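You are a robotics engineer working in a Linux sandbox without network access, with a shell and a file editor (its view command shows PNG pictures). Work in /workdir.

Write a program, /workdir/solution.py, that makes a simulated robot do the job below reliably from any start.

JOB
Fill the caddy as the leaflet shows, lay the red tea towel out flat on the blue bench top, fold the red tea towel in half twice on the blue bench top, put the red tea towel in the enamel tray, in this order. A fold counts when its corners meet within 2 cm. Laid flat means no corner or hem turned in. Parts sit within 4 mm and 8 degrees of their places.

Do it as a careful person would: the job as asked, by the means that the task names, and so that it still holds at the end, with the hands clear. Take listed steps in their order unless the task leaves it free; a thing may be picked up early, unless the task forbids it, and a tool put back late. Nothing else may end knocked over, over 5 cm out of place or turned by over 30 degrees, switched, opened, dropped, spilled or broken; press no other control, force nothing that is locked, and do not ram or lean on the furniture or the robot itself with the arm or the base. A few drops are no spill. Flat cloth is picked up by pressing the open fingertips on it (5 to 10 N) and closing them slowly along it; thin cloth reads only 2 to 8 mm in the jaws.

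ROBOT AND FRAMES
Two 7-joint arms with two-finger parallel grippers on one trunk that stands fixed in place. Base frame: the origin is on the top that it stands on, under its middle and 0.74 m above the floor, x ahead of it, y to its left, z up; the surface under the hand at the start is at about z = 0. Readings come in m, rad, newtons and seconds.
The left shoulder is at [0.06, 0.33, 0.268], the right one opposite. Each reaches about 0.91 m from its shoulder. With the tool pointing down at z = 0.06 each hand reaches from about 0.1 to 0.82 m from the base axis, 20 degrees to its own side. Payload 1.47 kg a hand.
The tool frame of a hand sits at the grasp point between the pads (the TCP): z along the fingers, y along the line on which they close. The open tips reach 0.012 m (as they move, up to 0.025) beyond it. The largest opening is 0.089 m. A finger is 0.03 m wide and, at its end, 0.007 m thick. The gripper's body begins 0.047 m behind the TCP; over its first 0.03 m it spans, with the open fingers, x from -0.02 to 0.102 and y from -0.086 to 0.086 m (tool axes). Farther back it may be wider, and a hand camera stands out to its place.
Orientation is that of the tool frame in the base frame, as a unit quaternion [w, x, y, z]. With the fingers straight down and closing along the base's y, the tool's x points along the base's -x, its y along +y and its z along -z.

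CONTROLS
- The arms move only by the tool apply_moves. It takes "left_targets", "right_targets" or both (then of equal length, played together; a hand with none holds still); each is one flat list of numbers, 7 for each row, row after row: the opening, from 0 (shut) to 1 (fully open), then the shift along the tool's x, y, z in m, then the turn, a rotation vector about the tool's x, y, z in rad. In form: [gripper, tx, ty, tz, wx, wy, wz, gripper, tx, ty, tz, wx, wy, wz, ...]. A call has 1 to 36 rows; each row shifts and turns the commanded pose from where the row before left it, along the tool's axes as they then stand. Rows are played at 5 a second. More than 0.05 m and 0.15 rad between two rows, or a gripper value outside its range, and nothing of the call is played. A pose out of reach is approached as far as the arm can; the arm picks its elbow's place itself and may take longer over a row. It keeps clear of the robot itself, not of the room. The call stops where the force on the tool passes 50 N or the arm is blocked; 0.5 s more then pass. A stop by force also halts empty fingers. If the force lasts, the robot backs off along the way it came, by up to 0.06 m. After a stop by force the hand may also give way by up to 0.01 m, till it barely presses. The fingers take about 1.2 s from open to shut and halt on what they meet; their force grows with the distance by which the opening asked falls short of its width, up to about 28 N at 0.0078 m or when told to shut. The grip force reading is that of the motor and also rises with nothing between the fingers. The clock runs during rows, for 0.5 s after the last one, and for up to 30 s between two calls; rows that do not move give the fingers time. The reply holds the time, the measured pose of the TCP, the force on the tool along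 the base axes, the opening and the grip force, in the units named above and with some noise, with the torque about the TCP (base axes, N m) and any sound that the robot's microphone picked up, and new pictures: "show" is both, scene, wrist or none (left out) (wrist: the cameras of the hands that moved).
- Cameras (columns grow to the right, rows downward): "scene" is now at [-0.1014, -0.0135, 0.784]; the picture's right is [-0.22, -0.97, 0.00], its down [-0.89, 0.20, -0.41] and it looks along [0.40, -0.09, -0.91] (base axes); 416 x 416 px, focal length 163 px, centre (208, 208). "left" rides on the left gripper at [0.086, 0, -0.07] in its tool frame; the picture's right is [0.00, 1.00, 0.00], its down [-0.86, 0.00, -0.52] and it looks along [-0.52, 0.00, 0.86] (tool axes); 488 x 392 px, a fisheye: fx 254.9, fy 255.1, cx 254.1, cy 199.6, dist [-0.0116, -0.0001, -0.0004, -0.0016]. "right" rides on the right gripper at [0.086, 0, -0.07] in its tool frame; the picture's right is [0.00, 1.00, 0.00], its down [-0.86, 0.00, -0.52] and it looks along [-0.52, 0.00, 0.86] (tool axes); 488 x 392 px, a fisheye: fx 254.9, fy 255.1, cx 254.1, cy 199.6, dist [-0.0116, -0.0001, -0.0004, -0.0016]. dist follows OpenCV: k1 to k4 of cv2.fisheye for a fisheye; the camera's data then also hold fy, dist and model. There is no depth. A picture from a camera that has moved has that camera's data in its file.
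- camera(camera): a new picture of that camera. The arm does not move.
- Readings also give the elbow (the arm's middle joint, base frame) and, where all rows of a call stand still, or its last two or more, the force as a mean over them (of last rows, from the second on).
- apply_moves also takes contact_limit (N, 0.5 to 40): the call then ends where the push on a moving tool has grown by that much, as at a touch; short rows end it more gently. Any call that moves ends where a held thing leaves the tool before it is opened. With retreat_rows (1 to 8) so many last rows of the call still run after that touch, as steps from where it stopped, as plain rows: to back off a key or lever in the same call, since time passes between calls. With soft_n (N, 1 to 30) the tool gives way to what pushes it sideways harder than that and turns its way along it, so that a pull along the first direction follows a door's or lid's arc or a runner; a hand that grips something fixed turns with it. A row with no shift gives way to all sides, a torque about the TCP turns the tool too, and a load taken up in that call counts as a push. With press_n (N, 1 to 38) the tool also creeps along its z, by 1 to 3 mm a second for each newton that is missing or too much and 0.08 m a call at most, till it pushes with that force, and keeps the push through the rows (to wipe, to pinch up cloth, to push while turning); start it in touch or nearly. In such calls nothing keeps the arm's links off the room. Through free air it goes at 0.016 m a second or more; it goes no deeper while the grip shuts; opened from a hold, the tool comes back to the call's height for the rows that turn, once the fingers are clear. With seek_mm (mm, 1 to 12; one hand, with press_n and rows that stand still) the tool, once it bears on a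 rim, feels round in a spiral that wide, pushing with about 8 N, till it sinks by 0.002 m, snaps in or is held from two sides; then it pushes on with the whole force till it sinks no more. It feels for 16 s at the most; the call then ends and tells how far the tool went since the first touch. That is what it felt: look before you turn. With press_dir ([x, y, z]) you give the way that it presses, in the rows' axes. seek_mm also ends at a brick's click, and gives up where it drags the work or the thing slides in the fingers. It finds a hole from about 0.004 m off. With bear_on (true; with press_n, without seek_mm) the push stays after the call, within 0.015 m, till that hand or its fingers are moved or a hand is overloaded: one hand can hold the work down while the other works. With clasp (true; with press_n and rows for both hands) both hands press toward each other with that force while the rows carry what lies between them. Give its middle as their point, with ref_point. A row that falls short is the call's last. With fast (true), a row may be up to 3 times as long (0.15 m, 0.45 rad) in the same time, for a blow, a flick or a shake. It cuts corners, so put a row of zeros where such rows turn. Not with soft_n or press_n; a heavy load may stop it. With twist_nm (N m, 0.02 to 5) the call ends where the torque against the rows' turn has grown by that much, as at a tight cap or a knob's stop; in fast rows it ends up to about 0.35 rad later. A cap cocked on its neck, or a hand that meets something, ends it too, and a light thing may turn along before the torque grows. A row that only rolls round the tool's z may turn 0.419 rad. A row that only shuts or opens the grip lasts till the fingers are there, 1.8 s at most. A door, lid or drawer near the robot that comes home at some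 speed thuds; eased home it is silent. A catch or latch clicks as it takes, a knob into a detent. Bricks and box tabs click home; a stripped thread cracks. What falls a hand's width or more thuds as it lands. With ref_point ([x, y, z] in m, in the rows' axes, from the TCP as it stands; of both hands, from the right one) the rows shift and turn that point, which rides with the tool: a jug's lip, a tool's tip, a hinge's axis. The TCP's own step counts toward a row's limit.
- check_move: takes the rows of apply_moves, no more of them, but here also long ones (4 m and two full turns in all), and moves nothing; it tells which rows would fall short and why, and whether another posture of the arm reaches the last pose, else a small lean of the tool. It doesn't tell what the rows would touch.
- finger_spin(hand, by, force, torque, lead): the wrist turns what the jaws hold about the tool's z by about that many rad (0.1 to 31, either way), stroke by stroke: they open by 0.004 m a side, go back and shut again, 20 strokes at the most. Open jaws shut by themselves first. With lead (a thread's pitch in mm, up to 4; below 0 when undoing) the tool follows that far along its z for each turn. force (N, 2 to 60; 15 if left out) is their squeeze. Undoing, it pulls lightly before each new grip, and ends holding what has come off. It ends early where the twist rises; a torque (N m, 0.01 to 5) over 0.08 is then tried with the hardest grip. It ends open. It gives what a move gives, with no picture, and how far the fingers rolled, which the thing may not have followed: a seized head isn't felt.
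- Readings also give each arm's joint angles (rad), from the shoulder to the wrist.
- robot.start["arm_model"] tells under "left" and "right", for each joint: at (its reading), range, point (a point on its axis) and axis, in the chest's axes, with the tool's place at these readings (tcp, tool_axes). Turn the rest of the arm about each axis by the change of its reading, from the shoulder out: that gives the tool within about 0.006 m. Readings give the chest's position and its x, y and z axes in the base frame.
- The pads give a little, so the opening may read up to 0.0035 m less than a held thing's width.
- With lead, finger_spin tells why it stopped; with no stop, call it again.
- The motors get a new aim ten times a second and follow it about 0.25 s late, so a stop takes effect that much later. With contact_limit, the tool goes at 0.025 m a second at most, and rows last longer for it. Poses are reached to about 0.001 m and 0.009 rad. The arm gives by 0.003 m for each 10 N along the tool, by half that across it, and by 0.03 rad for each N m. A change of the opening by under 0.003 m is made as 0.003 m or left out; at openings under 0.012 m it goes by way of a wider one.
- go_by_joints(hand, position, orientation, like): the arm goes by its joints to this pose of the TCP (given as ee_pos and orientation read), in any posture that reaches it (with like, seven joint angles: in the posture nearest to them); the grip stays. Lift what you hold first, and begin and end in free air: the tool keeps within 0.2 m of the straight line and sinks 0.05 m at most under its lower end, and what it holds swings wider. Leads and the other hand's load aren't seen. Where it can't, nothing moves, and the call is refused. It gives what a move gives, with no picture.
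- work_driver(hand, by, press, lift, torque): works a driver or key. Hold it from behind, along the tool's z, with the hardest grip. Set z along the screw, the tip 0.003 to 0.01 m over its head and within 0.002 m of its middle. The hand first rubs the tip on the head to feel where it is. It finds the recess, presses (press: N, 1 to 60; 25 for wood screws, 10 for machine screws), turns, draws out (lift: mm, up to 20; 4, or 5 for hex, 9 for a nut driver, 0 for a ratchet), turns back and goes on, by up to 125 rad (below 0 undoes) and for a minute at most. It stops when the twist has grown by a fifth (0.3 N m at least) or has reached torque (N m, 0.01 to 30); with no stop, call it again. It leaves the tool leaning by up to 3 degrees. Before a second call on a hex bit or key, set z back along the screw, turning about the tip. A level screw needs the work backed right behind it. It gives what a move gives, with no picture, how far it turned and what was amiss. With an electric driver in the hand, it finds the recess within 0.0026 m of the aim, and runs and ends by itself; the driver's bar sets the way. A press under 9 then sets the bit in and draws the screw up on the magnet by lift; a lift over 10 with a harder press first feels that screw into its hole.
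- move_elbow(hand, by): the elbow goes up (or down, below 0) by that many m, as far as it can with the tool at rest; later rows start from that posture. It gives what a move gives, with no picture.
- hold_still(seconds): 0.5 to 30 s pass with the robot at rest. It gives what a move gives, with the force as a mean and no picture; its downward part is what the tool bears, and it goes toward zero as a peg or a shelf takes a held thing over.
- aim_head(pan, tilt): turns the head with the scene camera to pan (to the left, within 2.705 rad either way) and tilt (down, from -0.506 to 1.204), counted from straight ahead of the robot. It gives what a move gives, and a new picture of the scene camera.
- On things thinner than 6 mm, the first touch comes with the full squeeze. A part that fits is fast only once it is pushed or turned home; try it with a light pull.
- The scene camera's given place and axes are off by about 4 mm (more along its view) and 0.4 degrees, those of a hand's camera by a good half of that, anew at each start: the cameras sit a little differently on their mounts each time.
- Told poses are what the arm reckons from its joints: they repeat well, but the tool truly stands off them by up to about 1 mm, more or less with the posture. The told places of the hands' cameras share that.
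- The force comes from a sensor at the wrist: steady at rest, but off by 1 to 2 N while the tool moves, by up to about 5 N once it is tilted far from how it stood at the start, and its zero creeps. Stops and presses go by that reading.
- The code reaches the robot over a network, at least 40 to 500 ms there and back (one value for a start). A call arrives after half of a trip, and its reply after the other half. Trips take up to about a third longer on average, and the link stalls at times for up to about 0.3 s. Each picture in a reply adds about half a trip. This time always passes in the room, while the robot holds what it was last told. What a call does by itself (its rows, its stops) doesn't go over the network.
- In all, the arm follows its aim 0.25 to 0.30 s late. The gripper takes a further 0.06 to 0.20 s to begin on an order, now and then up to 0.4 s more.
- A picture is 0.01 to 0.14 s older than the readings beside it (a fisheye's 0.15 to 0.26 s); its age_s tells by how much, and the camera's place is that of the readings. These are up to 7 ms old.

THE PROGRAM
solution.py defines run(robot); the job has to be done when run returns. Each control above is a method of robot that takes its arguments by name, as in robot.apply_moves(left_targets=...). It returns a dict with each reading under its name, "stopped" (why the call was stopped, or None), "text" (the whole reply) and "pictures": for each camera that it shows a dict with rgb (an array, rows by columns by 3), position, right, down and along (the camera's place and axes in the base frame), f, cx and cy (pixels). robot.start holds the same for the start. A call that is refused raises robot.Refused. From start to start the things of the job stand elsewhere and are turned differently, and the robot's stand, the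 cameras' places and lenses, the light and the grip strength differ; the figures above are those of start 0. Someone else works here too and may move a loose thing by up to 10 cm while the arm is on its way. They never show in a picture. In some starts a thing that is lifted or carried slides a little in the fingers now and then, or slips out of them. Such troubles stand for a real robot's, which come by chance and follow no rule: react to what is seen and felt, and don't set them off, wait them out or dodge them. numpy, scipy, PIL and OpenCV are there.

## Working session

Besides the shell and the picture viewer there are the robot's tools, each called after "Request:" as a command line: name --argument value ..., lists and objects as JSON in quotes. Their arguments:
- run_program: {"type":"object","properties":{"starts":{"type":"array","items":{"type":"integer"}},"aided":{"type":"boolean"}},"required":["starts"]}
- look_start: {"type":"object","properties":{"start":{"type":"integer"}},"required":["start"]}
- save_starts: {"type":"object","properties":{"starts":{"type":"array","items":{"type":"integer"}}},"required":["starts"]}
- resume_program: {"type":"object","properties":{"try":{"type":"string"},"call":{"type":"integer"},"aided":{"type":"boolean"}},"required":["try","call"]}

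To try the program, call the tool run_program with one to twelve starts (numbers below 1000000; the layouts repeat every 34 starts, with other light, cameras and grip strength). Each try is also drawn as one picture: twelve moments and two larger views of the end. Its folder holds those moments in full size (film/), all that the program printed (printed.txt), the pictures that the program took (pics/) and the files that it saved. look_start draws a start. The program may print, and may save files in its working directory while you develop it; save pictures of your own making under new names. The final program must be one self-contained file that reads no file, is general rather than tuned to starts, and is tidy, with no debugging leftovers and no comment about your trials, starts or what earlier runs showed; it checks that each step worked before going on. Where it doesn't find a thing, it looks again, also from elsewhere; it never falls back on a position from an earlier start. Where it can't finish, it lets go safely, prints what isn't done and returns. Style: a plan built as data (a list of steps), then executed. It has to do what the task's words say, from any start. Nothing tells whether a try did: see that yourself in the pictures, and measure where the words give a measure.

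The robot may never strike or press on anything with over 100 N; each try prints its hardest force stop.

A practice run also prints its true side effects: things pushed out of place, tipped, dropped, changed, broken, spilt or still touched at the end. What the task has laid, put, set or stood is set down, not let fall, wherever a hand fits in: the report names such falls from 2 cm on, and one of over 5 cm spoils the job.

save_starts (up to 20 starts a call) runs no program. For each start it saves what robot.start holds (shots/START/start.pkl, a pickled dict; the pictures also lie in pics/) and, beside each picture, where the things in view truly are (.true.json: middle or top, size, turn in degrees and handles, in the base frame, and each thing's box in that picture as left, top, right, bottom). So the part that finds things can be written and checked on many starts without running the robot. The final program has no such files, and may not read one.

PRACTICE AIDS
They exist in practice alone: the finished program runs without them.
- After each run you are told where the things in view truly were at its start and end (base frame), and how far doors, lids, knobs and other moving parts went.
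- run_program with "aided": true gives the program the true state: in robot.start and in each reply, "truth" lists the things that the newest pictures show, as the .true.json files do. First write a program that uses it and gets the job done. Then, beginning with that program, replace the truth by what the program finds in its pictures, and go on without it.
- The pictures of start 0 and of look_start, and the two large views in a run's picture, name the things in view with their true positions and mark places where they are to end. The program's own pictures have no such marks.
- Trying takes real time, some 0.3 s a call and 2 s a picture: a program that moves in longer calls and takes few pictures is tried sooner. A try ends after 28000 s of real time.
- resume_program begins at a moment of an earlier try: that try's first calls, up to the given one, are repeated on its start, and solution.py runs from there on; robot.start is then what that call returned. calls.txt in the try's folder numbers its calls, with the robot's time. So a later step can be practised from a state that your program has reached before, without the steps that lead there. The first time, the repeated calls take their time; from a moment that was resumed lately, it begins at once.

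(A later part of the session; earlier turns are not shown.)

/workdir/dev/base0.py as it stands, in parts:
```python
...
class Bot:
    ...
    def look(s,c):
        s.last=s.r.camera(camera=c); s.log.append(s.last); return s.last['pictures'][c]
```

Request:
run_program --starts '[0]' --aided true

```text
start 0: the program crashed; ended at 6 s after 2 calls; force stops 0; side effects: none; picture: runs/004_start0/film.png
truly, at the start (base frame, m): sauce caddy middle [0.497, -0.673, 0.017], turned 100.0 degrees; tomato sauce bottle middle [0.262, -0.492, 0.065], turned 70.0 degrees; mustard bottle middle [0.37, -0.644, 0.065], turned 105.0 degrees; relish bottle middle [0.398, -0.833, 0.065], turned -137.0 degrees; salt pot middle [0.256, -0.585, 0.035], turned 15.0 degrees; pepper pot middle [0.348, -0.561, 0.035], turned -8.0 degrees; herb pot middle [0.273, -0.718, 0.035], turned 79.0 degrees; red tea towel middle [0.312, -0.293, 0.003], its own corners [[0.385, -0.255, 0.002], [0.136, -0.082, 0.004], [0.298, -0.318, 0.002], [0.483, -0.504, 0.004]], 72% lying open; blue bench top top [0.24, -0.3, 0.0], turned 90.0 degrees; towel tray top [0.395, 0.045, 0.004], turned 90.0 degrees; leaflet middle [0.045, -0.658, 0.133], turned 81.0 degrees; enamel tray middle [0.395, 0.045, 0.015], turned 90.0 degrees
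truly, at the end (base frame, m): sauce caddy middle [0.497, -0.673, 0.017], turned 100.0 degrees; tomato sauce bottle middle [0.262, -0.492, 0.065], turned 70.0 degrees; mustard bottle middle [0.37, -0.644, 0.065], turned 105.0 degrees; relish bottle middle [0.398, -0.833, 0.065], turned -137.0 degrees; salt pot middle [0.256, -0.585, 0.035], turned 15.0 degrees; pepper pot middle [0.348, -0.561, 0.035], turned -8.0 degrees; herb pot middle [0.273, -0.718, 0.035], turned 79.0 degrees; red tea towel middle [0.312, -0.293, 0.003], its own corners [[0.385, -0.255, 0.002], [0.136, -0.082, 0.004], [0.298, -0.318, 0.002], [0.483, -0.504, 0.004]], 72% lying open; blue bench top top [0.24, -0.3, 0.0], turned 90.0 degrees; towel tray top [0.395, 0.045, 0.004], turned 90.0 degrees; enamel tray middle [0.395, 0.045, 0.015], turned 90.0 degrees; leaflet middle [0.045, -0.658, 0.133], turned 81.0 degrees
right at [0.3503, -0.6802, 0.3504] err [ 0.0003 -0.0002  0.0004] [-0.819, -0.08, -0.056, 1.78, -0.007, 1.442, -0.878] 5.9
clock: 5.9
left_ee_pos: [0.4617, -0.0354, 0.2507]
left_orientation: [0.0, -0.001, 1.0, 0.0]
left_ft_force: [0.1, -0.1, 0.0]
left_torque: [0.02, 0.01, 0.0]
left_gripper_width: 0.0888
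left_finger_force: 0.1
left_joint angles: [0.63, 0.234, 0.122, 1.684, -0.03, 1.225, -2.381]
left_elbow: [0.152, 0.2549, 0.5409]
right_ee_pos: [0.3503, -0.6802, 0.3504]
right_orientation: [0.001, 1.0, 0.003, -0.001]
right_ft_force: [0.2, -0.2, 0.1]
right_torque: [0.04, 0.04, -0.01]
right_gripper_width: 0.0888
right_finger_force: 0.1
right_joint angles: [-0.819, -0.08, -0.056, 1.78, -0.007, 1.442, -0.878]
right_elbow: [0.0781, -0.3531, 0.5639]
right joints allow a turn about the tool's z of: [3.84, -2.094]
chest position: [-0.0, 0.0, 0.268]
chest axes: [[1.0, 0.0, 0.0], [0.0, 1.0, 0.0], [0.0, 0.0, 1.0]]
head pan, tilt: [-0.225, 1.15]
taken
dict_keys(['stopped', 'text', 'taken', 'truth', 'pictures'])
Traceback (most recent call last):
  File "solution.py", line 42, in run
    b.go('right',([0.25,-0.68,0.25],down(0,D(30))))
    ~~~~^^^^^^^^^^^^^^^^^^^^^^^^^^^^^^^^^^^^^^^^^^^
  File "solution.py", line 25, in go
    rows=s.rows(h,wps,step)
  File "solution.py", line 15, in rows
    p,R=s.pose(h); out=[]
        ~~~~~~^^^
  File "solution.py", line 13, in pose
    def pose(s,h): return np.array(s.last[h+'_ee_pos']),quat_R(s.last[h+'_orientation'])
                                   ~~~~~~^^^^^^^^^^^^^
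KeyError: 'right_ee_pos'
```

```bash
cd /workdir; for f in solution.py dev/base0.py; do sed -i "s/s.last=s.r.camera(camera=c); s.log.append(s.last); return s.last\['pictures'\]\[c\]/r=s.r.camera(camera=c); s.log.append(r); return r['pictures'][c]/" $f; done
```

```text
(no output)
```

Request:
run_program --starts '[0]' --aided true

```text
start 0: the program ran to its end; ended at 27 s after 22 calls; force stops 0; side effects: none; picture: runs/005_start0/film.png
truly, at the start (base frame, m): sauce caddy middle [0.497, -0.673, 0.017], turned 100.0 degrees; tomato sauce bottle middle [0.262, -0.492, 0.065], turned 70.0 degrees; mustard bottle middle [0.37, -0.644, 0.065], turned 105.0 degrees; relish bottle middle [0.398, -0.833, 0.065], turned -137.0 degrees; salt pot middle [0.256, -0.585, 0.035], turned 15.0 degrees; pepper pot middle [0.348, -0.561, 0.035], turned -8.0 degrees; herb pot middle [0.273, -0.718, 0.035], turned 79.0 degrees; red tea towel middle [0.312, -0.293, 0.003], its own corners [[0.385, -0.255, 0.002], [0.136, -0.082, 0.004], [0.298, -0.318, 0.002], [0.483, -0.504, 0.004]], 72% lying open; blue bench top top [0.24, -0.3, 0.0], turned 90.0 degrees; towel tray top [0.395, 0.045, 0.004], turned 90.0 degrees; leaflet middle [0.045, -0.658, 0.133], turned 81.0 degrees; enamel tray middle [0.395, 0.045, 0.015], turned 90.0 degrees
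truly, at the end (base frame, m): sauce caddy middle [0.497, -0.673, 0.017], turned 100.0 degrees; tomato sauce bottle middle [0.262, -0.492, 0.065], turned 70.0 degrees; mustard bottle middle [0.37, -0.644, 0.065], turned 105.0 degrees; pepper pot middle [0.348, -0.561, 0.035], turned -8.0 degrees; red tea towel middle [0.312, -0.293, 0.003], its own corners [[0.385, -0.255, 0.002], [0.136, -0.082, 0.004], [0.298, -0.318, 0.002], [0.483, -0.504, 0.004]], 72% lying open; blue bench top top [0.24, -0.3, 0.0], turned 90.0 degrees; towel tray top [0.395, 0.045, 0.004], turned 90.0 degrees; enamel tray middle [0.395, 0.045, 0.015], turned 90.0 degrees
0.0, -0.01, 0.0]
left_gripper_width: 0.0888
left_finger_force: 0.1
left_joint angles: [0.63, 0.234, 0.122, 1.684, -0.03, 1.225, -2.382]
left_elbow: [0.152, 0.2549, 0.5409]
right_ee_pos: [0.3504, -0.6802, 0.3497]
right_orientation: [0.001, 1.0, -0.001, -0.001]
right_ft_force: [0.1, -0.2, -0.1]
right_torque: [0.04, 0.01, -0.01]
right_gripper_width: 0.0888
right_finger_force: 0.1
right_joint angles: [-0.819, -0.079, -0.056, 1.78, -0.007, 1.44, -0.871]
right_elbow: [0.0781, -0.3531, 0.5639]
right joints allow a turn about the tool's z of: [3.84, -2.094]
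chest position: [-0.0, 0.0, 0.268]
chest axes: [[1.0, 0.0, 0.0], [0.0, 1.0, 0.0], [0.0, 0.0, 1.0]]
head pan, tilt: [-0.225, 1.15]
dict_keys(['stopped', 'text', 'clock', 'left_ee_pos', 'left_orientation', 'left_ft_force', 'left_torque', 'left_gripper_width', 'left_finger_force', 'left_joint angles', 'left_elbow', 'right_ee_pos', 'right_orientation', 'right_ft_force', 'right_torque', 'right_gripper_width', 'right_finger_force', 'right_joint angles', 'right_elbow', "right joints allow a turn about the tool's z of", 'chest position', 'chest axes', 'head pan, tilt', 'truth', 'pictures'])
right at [0.25, -0.6799, 0.251] err [0.     0.0001 0.001 ] [-0.803, 0.005, -0.044, 1.983, -0.377, 1.52, -0.759] 7.5
right at [0.2002, -0.5793, 0.1991] err [ 0.0002  0.0007 -0.0009] [-0.84, -0.237, 0.105, 2.403, -0.384, 1.457, -0.607] 9.4
right at [0.1992, -0.7205, 0.1997] err [-0.0008 -0.0005 -0.0003] [-0.932, 0.106, -0.028, 2.039, -0.496, 1.405, -0.773] 11.0
right at [0.2999, -0.6802, 0.3005] err [-0.0001 -0.0002  0.0005] [-0.906, -0.187, -0.059, 2.032, -0.012, 1.295, -0.963] 12.9
right at [0.3972, -0.6726, 0.2503] err [0.0002 0.0004 0.0003] [-0.819, -0.129, -0.073, 2.196, 0.337, 0.881, -1.082] 14.3
right at [0.4671, -0.6735, 0.1598] err [ 0.0001 -0.0005 -0.0002] [-0.702, 0.271, 0.0, 1.902, -0.002, 0.963, -0.696] 15.9
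right at [0.4675, -0.6734, 0.2512] err [ 0.0005 -0.0004  0.0012] [-0.696, 0.197, -0.005, 1.731, 0.005, 1.213, -0.709] 17.4
left at [0.3996, 0.1508, 0.3] err [-0.0004  0.0008  0.    ] [0.471, -0.323, 0.014, 2.161, 0.002, 1.302, -1.787] 19.6
right at [0.3633, -0.2927, 0.2491] err [ 0.0013  0.0003 -0.0009] [-0.337, -0.991, 0.422, 2.78, 0.435, 0.984, -0.209] 22.5
right at [0.3618, -0.2927, 0.1195] err [-0.0002  0.0003 -0.0005] [-0.473, -0.478, 0.625, 2.756, 0.377, 0.824, -0.173] 24.1
right at [0.4126, -0.344, 0.0612] err [ 0.0006 -0.001   0.0012] [-0.532, -0.065, 0.501, 2.665, 0.07, 0.532, -0.874] 26.2
23.350120067596436
```

```bash
cd /workdir; ls runs/* runs/005*/pics; cat runs/005*/calls.txt
```

```text
runs/002_start1:
pics

runs/004_start0:
calls.txt
film
film.png
pics
printed.txt
solution.py

runs/005_start0:
calls.txt
film
film.png
log.pkl
pics
printed.txt
solution.py

runs/005_start0/pics:
000_left.json
000_left.png
000_right.json
000_right.png
000_scene.json
000_scene.png
003_right.json
003_right.png
005_right.json
005_right.png
007_right.json
007_right.png
010_right.json
010_right.png
013_right.json
013_right.png
015_right.json
015_right.png
021_right.json
021_right.png
023_right.json
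023_right.png
025_right.json
025_right.png
026_scene.json
026_scene.png
1 5.8 s apply_moves
2 6.0 s camera
3 7.5 s apply_moves
4 7.7 s camera
5 9.4 s apply_moves
6 9.5 s camera
7 11.0 s apply_moves
8 11.2 s camera
9 12.9 s apply_moves
10 14.3 s apply_moves
11 14.4 s camera
12 15.9 s apply_moves
13 16.1 s camera
14 17.4 s apply_moves
15 19.6 s apply_moves
16 22.5 s apply_moves
17 22.6 s camera
18 24.1 s apply_moves
19 24.3 s camera
20 26.2 s apply_moves
21 26.4 s camera
22 26.6 s camera
```

```bash
cd /workdir; cat > dev/m.py <<'E'
import sys,cv2,numpy as np,glob
# usage: m.py out cols scale files...
out,cols,sc=sys.argv[1],int(sys.argv[2]),float(sys.argv[3]); fs=sys.argv[4:]
ims=[]
for f in fs:
    im=cv2.imread(f); im=cv2.resize(im,None,fx=sc,fy=sc,interpolation=cv2.INTER_CUBIC if sc>1 else cv2.INTER_AREA)
    cv2.putText(im,'/'.join(f.split('/')[1:]).replace('pics/','').replace('.png',''),(3,14),0,0.45,(0,255,255),1); ims.append(im)
H=max(i.shape[0] for i in ims);W=max(i.shape[1] for i in ims)
ims=[cv2.copyMakeBorder(i,0,H-i.shape[0],0,W-i.shape[1],0) for i in ims]
while len(ims)%cols: ims.append(ims[0]*0)
cv2.imwrite(out,np.vstack([np.hstack(ims[i:i+cols]) for i in range(0,len(ims),cols)]))
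E
P=runs/005_start0/pics; python3 dev/m.py dev/v.png 2 2 $P/005_right.png $P/007_right.png $P/010_right.png $P/015_right.png;  python3 dev/m.py dev/v2.png 3 1.3 $P/003_right.png $P/013_right.png $P/021_right.png $P/023_right.png $P/025_right.png $P/026_scene.png
```

```text
(no output)
```

View /workdir/dev/v.png

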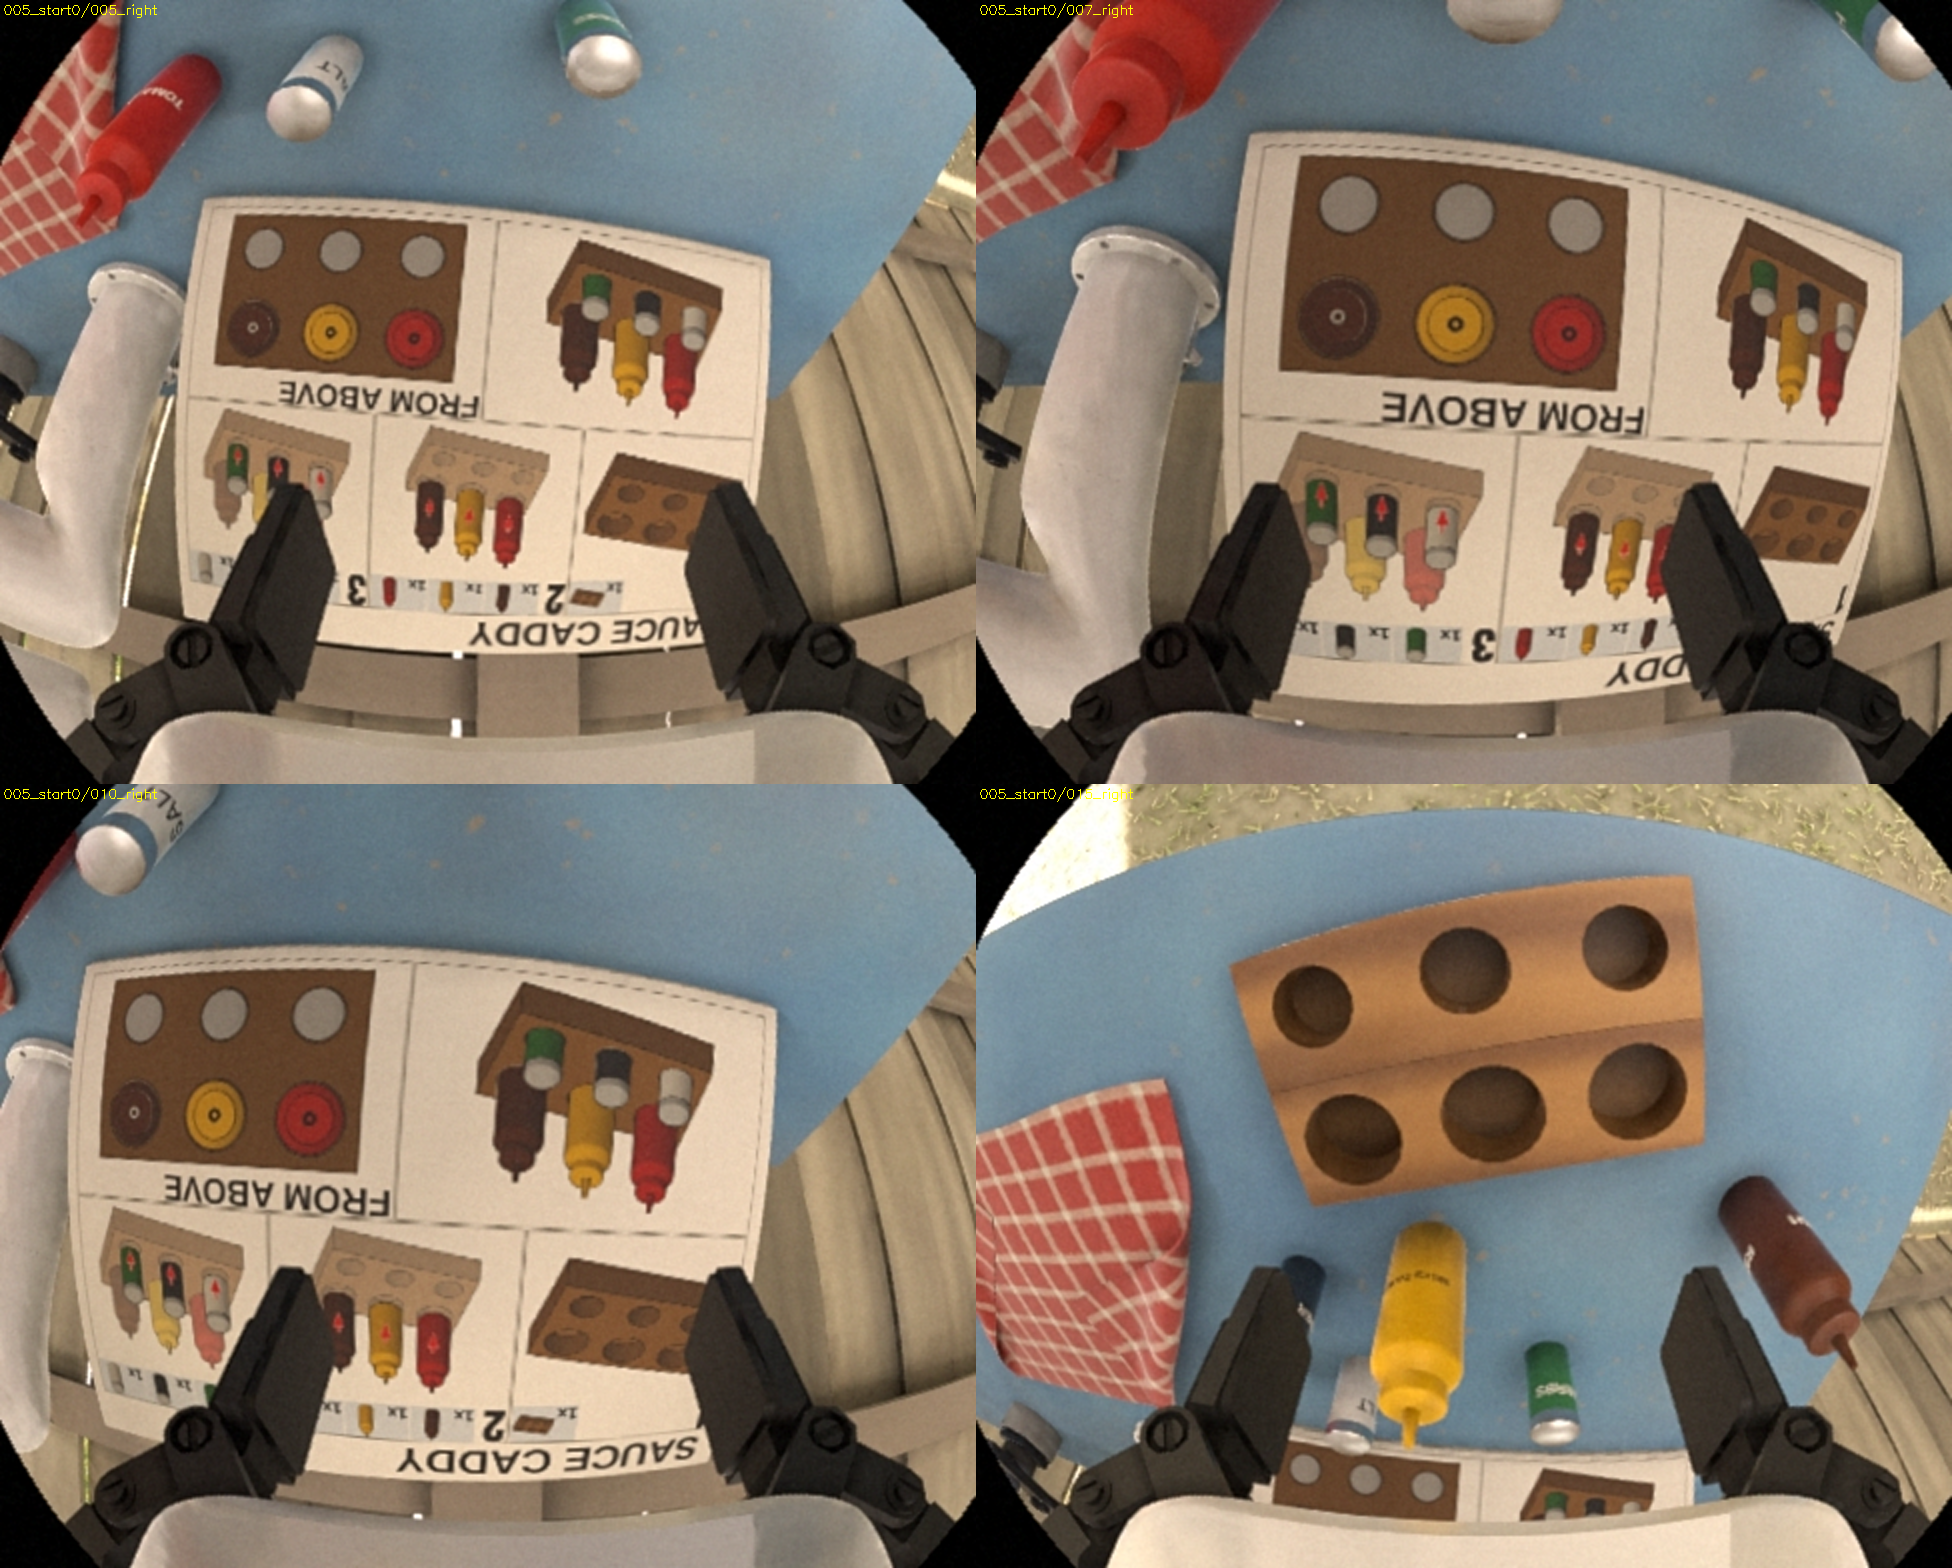

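View /workdir/dev/v2.png

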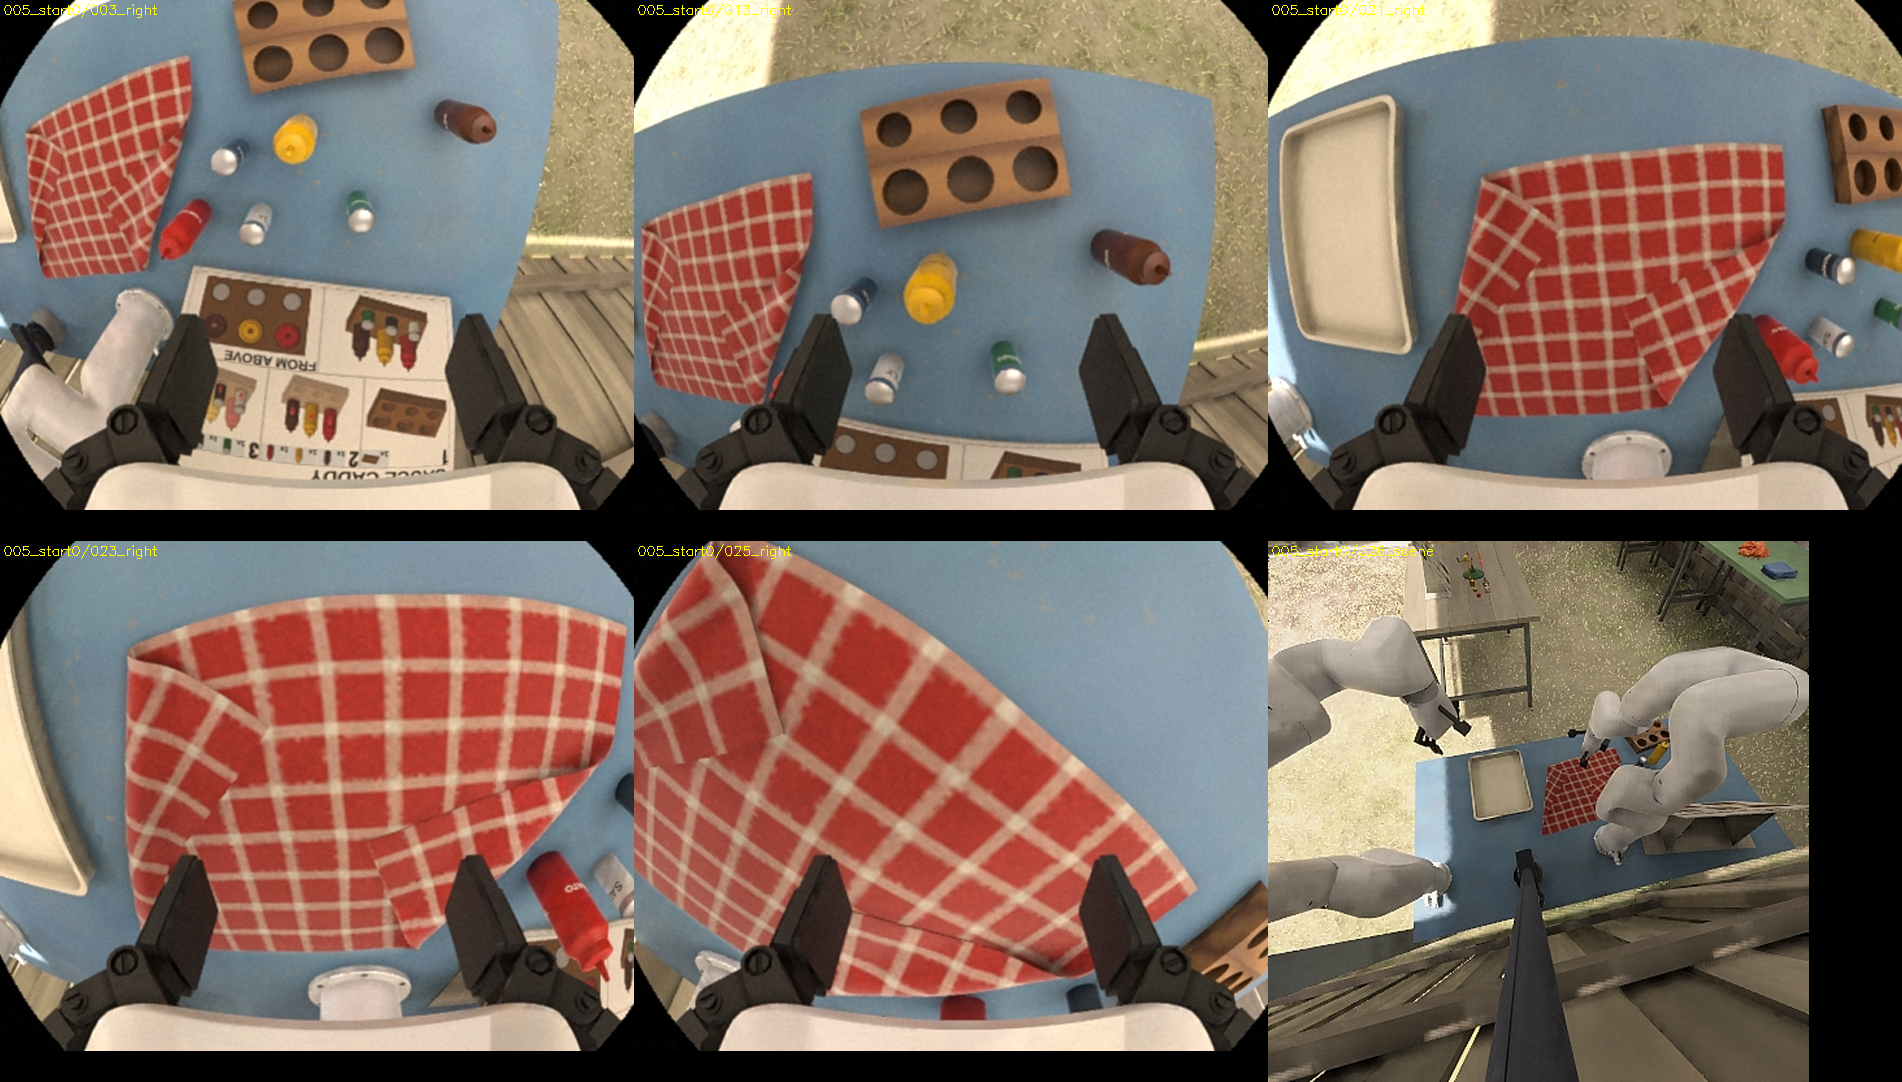

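```bash
cd /workdir; cat > dev/base0.py <<'E'
import numpy as np, cv2, pickle, time
from scipy.spatial.transform import Rotation as Rot
D=np.radians
OPEN=0.089
def quat_R(q): return Rot.from_quat([q[1],q[2],q[3],q[0]]).as_matrix()
def down(yaw, tilt=0.0, roll=0.0):
    """tool z down, tool x along yaw; tilt>0 swings the fingers toward the tool's -x"""
    c,s=np.cos(yaw),np.sin(yaw)
    R=np.array([[c,s,0],[s,-c,0],[0,0,-1.]])
    return R@Rot.from_rotvec([0,-tilt,0]).as_matrix()@Rot.from_rotvec([roll,0,0]).as_matrix()
def yaw_of(R): return np.arctan2(R[0,1],-R[1,1])
SH={'left':np.array([0.06,0.33]),'right':np.array([0.06,-0.33])}
def wrap(a): return (a+np.pi)%(2*np.pi)-np.pi
class Bot:
    def __init__(s,robot):
        s.r=robot; s.last=robot.start; s.grip={h:min(1.0,s.last[h+'_gripper_width']/0.0888) for h in('left','right')}; s.log=[]
        for h in s.grip:
            if s.last[h+'_finger_force']>5: s.grip[h]=0.0
    def pose(s,h): return np.array(s.last[h+'_ee_pos']),quat_R(s.last[h+'_orientation'])
    def truth(s): return {t['name']:t for t in s.last.get('truth',[])}
    def send(s,rows,**kw):
        n=len(next(iter(rows.values())))
        for i in range(0,n,36):
            s.last=s.r.apply_moves(**{h+'_targets':[float(v) for r in rr[i:i+36] for v in r] for h,rr in rows.items()},**kw)
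            if s.last['stopped']: print('  stopped:',s.last['stopped']); break
        for h in rows: print(' ',h,'at',s.last[h+'_ee_pos'],'F',s.last[h+'_ft_force'],'w',s.last[h+'_gripper_width'],s.last[h+'_finger_force'],'t',s.last['clock'])
        return s.last
    def multi(s,paths,step=0.04,turn=0.14,**kw):
        cur={h:s.pose(h) for h in paths}; rows={h:[] for h in paths}
        for k in range(len(next(iter(paths.values())))):
            n=1
            for h in paths:
                p,R=cur[h]; q,Q=paths[h][k]
                n=int(max(n,np.ceil(np.linalg.norm(np.array(q)-p)/step),np.ceil(Rot.from_matrix(R.T@Q).magnitude()/turn)))
            for h in paths:
                p,R=cur[h]; q,Q=paths[h][k]; q=np.array(q,float)
                w=Rot.from_matrix(R.T@Q).as_rotvec()/n; d=(q-p)/n; dR=Rot.from_rotvec(w).as_matrix()
                for i in range(n):
                    rows[h].append([s.grip[h],*(R.T@d),*w]); R=R@dR
                cur[h]=(q,Q)
        return s.send(rows,**kw)
    def go(s,h,*wps,**kw): return s.multi({h:wps},**kw)
    def goto(s,h,q,yaw,tilt=0,roll=0,**kw):
        p,R=s.pose(h); q=np.array(q,float)
        az=lambda p:np.arctan2(*(p[:2]-SH[h])[::-1])
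        y0=yaw_of(R); a=wrap(y0-az(p)); b=wrap(yaw-az(q))
        y1=y0+(b-a)+wrap(az(q)-az(p))
        n=int(abs(y1-y0)//1.5)+1
        return s.go(h,*[(p+(q-p)*k/n,down(y0+(y1-y0)*k/n,tilt,roll)) for k in range(1,n+1)],**kw)
    def rel(s,h,d,**kw):
        p,R=s.pose(h); return s.go(h,(p+d,R),**kw)
    def jaws(s,hs,g,n=1,extra=0,**kw):
        hs=[hs] if isinstance(hs,str) else hs
        rows={h:[[s.grip[h]+(g-s.grip[h])*min(1,(i+1)/n),0,0,0,0,0,0] for i in range(n+extra)] for h in hs}
        for h in hs: s.grip[h]=g
        return s.send(rows,**kw)
    def look(s,c):
        r=s.r.camera(camera=c); s.log.append(r); s.last={**s.last,'truth':r.get('truth',[])}
        t=s.truth().get('red tea towel')
        if t: print('  towel',t['own_corners'],t['lies_open'],t['top_z'])
        return r['pictures'][c]
E
cat dev/base0.py > solution.py; cat >> solution.py <<'E'
def run(robot):
    b=Bot(robot); t0=time.time()
    T=b.truth(); c=np.array(T['red tea towel']['own_corners']); print(c)
    p,R=b.pose('right')
    b.go('right',([p[0],p[1],0.38],R))
    b.goto('right',[0.35,-0.55,0.3],D(0))
    b.goto('left',[0.40,0.0,0.12],D(90),D(35))
    b.look('left')
    # flap A : corner c[0]
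    d=np.array([np.cos(D(85)),np.sin(D(85)),0])
    g=c[0]+0.035*d
    b.grip['right']=0.45
    b.goto('right',[g[0],g[1],0.06],D(-95))
    b.look('right')
    b.rel('right',[0,0,-0.035])
    r=b.rel('right',[0,0,-0.03],step=0.004,contact_limit=3); print(r['text'])
    r=b.jaws('right',0.45,n=3,press_n=6); print(r['text'][-600:])
    b.look('left')
    r=b.jaws('right',0,n=10,extra=2,press_n=6); print(r['text'][-600:])
    b.look('left');b.look('right')
    b.rel('right',[0,0.01,0.04],step=0.01)
    b.look('left');b.look('right')
    b.rel('right',[0,0.03,0.04],step=0.01)
    b.look('left');b.look('right')
    print(time.time()-t0)
E
```

```text
(no output)
```

Request:
run_program --starts '[29]' --aided true

```text
start 29: the program ran to its end; ended at 30 s after 20 calls; force stops 0; side effects: red towel is still touched; picture: runs/006_start29/film.png
truly, at the start (base frame, m): sauce caddy middle [0.47, -0.767, 0.017], turned 97.0 degrees; tomato sauce bottle middle [0.312, -0.599, 0.065], turned 175.0 degrees; mustard bottle middle [0.34, -0.731, 0.065], turned 67.0 degrees; relish bottle middle [0.268, -0.766, 0.065], turned -162.0 degrees; salt pot middle [0.19, -0.567, 0.035], turned 131.0 degrees; pepper pot middle [0.412, -0.597, 0.035], turned -53.0 degrees; herb pot middle [0.237, -0.688, 0.035], turned -180.0 degrees; red tea towel middle [0.381, -0.293, 0.003], its own corners [[0.452, -0.25, 0.002], [0.188, -0.098, 0.004], [0.37, -0.319, 0.002], [0.569, -0.489, 0.004]], 72% lying open; blue bench top top [0.24, -0.3, 0.0], turned 90.0 degrees; towel tray top [0.395, 0.045, 0.004], turned 90.0 degrees; enamel tray middle [0.395, 0.045, 0.015], turned 90.0 degrees; leaflet middle [0.049, -0.667, 0.133], turned 92.0 degrees
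truly, at the end (base frame, m): sauce caddy middle [0.47, -0.767, 0.017], turned 97.0 degrees; tomato sauce bottle middle [0.312, -0.599, 0.065], turned 175.0 degrees; mustard bottle middle [0.34, -0.731, 0.065], turned 67.0 degrees; relish bottle middle [0.268, -0.766, 0.065], turned -162.0 degrees; salt pot middle [0.19, -0.567, 0.035], turned 131.0 degrees; pepper pot middle [0.412, -0.597, 0.035], turned -53.0 degrees; herb pot middle [0.237, -0.688, 0.035], turned -180.0 degrees; red tea towel middle [0.402, -0.249, 0.024], its own corners [[0.453, -0.203, 0.1], [0.226, -0.068, 0.002], [0.389, -0.277, 0.023], [0.597, -0.387, 0.001]], 59% lying open; blue bench top top [0.24, -0.3, 0.0], turned 90.0 degrees; towel tray top [0.395, 0.045, 0.004], turned 90.0 degrees; enamel tray middle [0.395, 0.045, 0.015], turned 90.0 degrees
, 1.173]
stopped in row 2 (right hand): the force on the tool changed by as much as was asked; the commanded pose now lies on the row's line, as far along as the tool got
  right at [0.4563, -0.2142, 0.0263] F [0.2, -0.8, 5.0] w 0.0403 0.4 t 21.0
45, 1.264]
left_elbow: [0.1111, 0.2859, 0.558]
right_ee_pos: [0.4563, -0.2142, 0.0263]
right_orientation: [0.0, -0.676, 0.737, 0.0]
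right_ft_force: [0.2, -0.8, 5.0]
right_mean force: [-0.03, -0.65, 4.37]
right_torque: [-0.01, 0.04, 0.01]
right_gripper_width: 0.0403
right_finger_force: 0.4
right_joint angles: [-0.586, 0.325, 0.824, 2.44, -0.485, 0.529, 2.295]
right_elbow: [0.1868, -0.3678, 0.5339]
right joints allow a turn about the tool's z of: [0.873, -5.76]
chest position: [0.0, 0.0, 0.268]
chest axes: [[1.0, 0.0, 0.0001], [0.0, 1.0, 0.0], [-0.0001, 0.0, 1.0]]
head pan, tilt: [-0.246, 1.173]
  towel [[0.453, -0.248, 0.003], [0.189, -0.098, 0.005], [0.37, -0.319, 0.002], [0.569, -0.489, 0.004]] 0.72 0.025
  right at [0.4564, -0.214, 0.0272] F [-0.2, 0.4, 7.5] w 0.0041 28.2 t 26.5
4]
left_elbow: [0.1111, 0.2859, 0.558]
right_ee_pos: [0.4564, -0.214, 0.0272]
right_orientation: [0.003, -0.677, 0.736, -0.003]
right_ft_force: [-0.2, 0.4, 7.5]
right_mean force: [-0.33, 0.0, 6.25]
right_torque: [0.0, 0.0, -0.02]
right_gripper_width: 0.0041
right_finger_force: 28.2
right_joint angles: [-0.585, 0.316, 0.824, 2.447, -0.483, 0.518, 2.293]
right_elbow: [0.186, -0.3669, 0.5351]
right joints allow a turn about the tool's z of: [0.873, -5.76]
chest position: [0.0, 0.0, 0.268]
chest axes: [[1.0, 0.0, 0.0001], [0.0, 1.0, -0.0001], [-0.0001, 0.0001, 1.0]]
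head pan, tilt: [-0.246, 1.173]
  towel [[0.454, -0.243, 0.022], [0.205, -0.097, 0.01], [0.371, -0.32, 0.012], [0.571, -0.48, 0.005]] 0.68 0.031
  towel [[0.454, -0.243, 0.022], [0.205, -0.097, 0.01], [0.371, -0.32, 0.012], [0.571, -0.48, 0.005]] 0.68 0.031
  right at [0.4552, -0.2047, 0.0647] F [0.0, 0.1, -0.1] w 0.0041 28.2 t 28.2
  towel [[0.453, -0.233, 0.059], [0.211, -0.091, 0.005], [0.375, -0.312, 0.015], [0.574, -0.459, 0.002]] 0.65 0.062
  towel [[0.453, -0.233, 0.059], [0.211, -0.091, 0.005], [0.375, -0.312, 0.015], [0.574, -0.459, 0.002]] 0.65 0.062
  right at [0.4553, -0.1743, 0.1051] F [-0.3, 0.1, -0.3] w 0.0041 27.8 t 30.0
  towel [[0.453, -0.203, 0.1], [0.226, -0.068, 0.002], [0.389, -0.277, 0.023], [0.597, -0.387, 0.001]] 0.59 0.102
  towel [[0.453, -0.203, 0.1], [0.226, -0.068, 0.002], [0.389, -0.277, 0.023], [0.597, -0.387, 0.001]] 0.59 0.102
47.840433835983276
```

```bash
cd /workdir; R=$(ls -d runs/* | tail -1); grep -v -E "^(left|right|chest|head)[_ ]" $R/printed.txt;  python3 dev/m.py dev/v.png 3 1.2 $(ls $R/pics/*.png | grep -v 000_)
```

```text
[[ 0.452 -0.25   0.002]
 [ 0.188 -0.098  0.004]
 [ 0.37  -0.319  0.002]
 [ 0.569 -0.489  0.004]]
  right at [0.0679, -0.7297, 0.379] F [0.3, 0.1, 0.1] w 0.0888 0.1 t 0.8
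  right at [0.3505, -0.5501, 0.3008] F [-0.1, 0.0, 0.0] w 0.0888 0.0 t 6.2
  left at [0.3997, -0.0006, 0.1202] F [-0.6, 0.6, -0.9] w 0.0888 0.0 t 14.7
  towel [[0.452, -0.25, 0.002], [0.188, -0.098, 0.004], [0.37, -0.319, 0.002], [0.569, -0.489, 0.004]] 0.72 0.025
  right at [0.4557, -0.2142, 0.0609] F [-0.1, 0.0, 0.1] w 0.04 0.2 t 18.0
  towel [[0.452, -0.25, 0.002], [0.188, -0.098, 0.004], [0.37, -0.319, 0.002], [0.569, -0.489, 0.004]] 0.72 0.025
  right at [0.4564, -0.2142, 0.0263] F [0.6, -0.7, 4.7] w 0.04 0.9 t 18.8
  stopped: stopped in row 2 (right hand): the force on the tool changed by as much as was asked; the commanded pose now lies on the row's line, as far along as the tool got
  right at [0.4564, -0.2142, 0.0265] F [0.0, -0.4, 2.2] w 0.04 0.2 t 19.8
clock: 19.8
stopped in row 2 (right hand): the force on the tool changed by as much as was asked; the commanded pose now lies on the row's line, as far along as the tool got
  right at [0.4563, -0.2142, 0.0263] F [0.2, -0.8, 5.0] w 0.0403 0.4 t 21.0
45, 1.264]
  towel [[0.453, -0.248, 0.003], [0.189, -0.098, 0.005], [0.37, -0.319, 0.002], [0.569, -0.489, 0.004]] 0.72 0.025
  right at [0.4564, -0.214, 0.0272] F [-0.2, 0.4, 7.5] w 0.0041 28.2 t 26.5
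4]
  towel [[0.454, -0.243, 0.022], [0.205, -0.097, 0.01], [0.371, -0.32, 0.012], [0.571, -0.48, 0.005]] 0.68 0.031
  towel [[0.454, -0.243, 0.022], [0.205, -0.097, 0.01], [0.371, -0.32, 0.012], [0.571, -0.48, 0.005]] 0.68 0.031
  right at [0.4552, -0.2047, 0.0647] F [0.0, 0.1, -0.1] w 0.0041 28.2 t 28.2
  towel [[0.453, -0.233, 0.059], [0.211, -0.091, 0.005], [0.375, -0.312, 0.015], [0.574, -0.459, 0.002]] 0.65 0.062
  towel [[0.453, -0.233, 0.059], [0.211, -0.091, 0.005], [0.375, -0.312, 0.015], [0.574, -0.459, 0.002]] 0.65 0.062
  right at [0.4553, -0.1743, 0.1051] F [-0.3, 0.1, -0.3] w 0.0041 27.8 t 30.0
  towel [[0.453, -0.203, 0.1], [0.226, -0.068, 0.002], [0.389, -0.277, 0.023], [0.597, -0.387, 0.001]] 0.59 0.102
  towel [[0.453, -0.203, 0.1], [0.226, -0.068, 0.002], [0.389, -0.277, 0.023], [0.597, -0.387, 0.001]] 0.59 0.102
47.840433835983276
```

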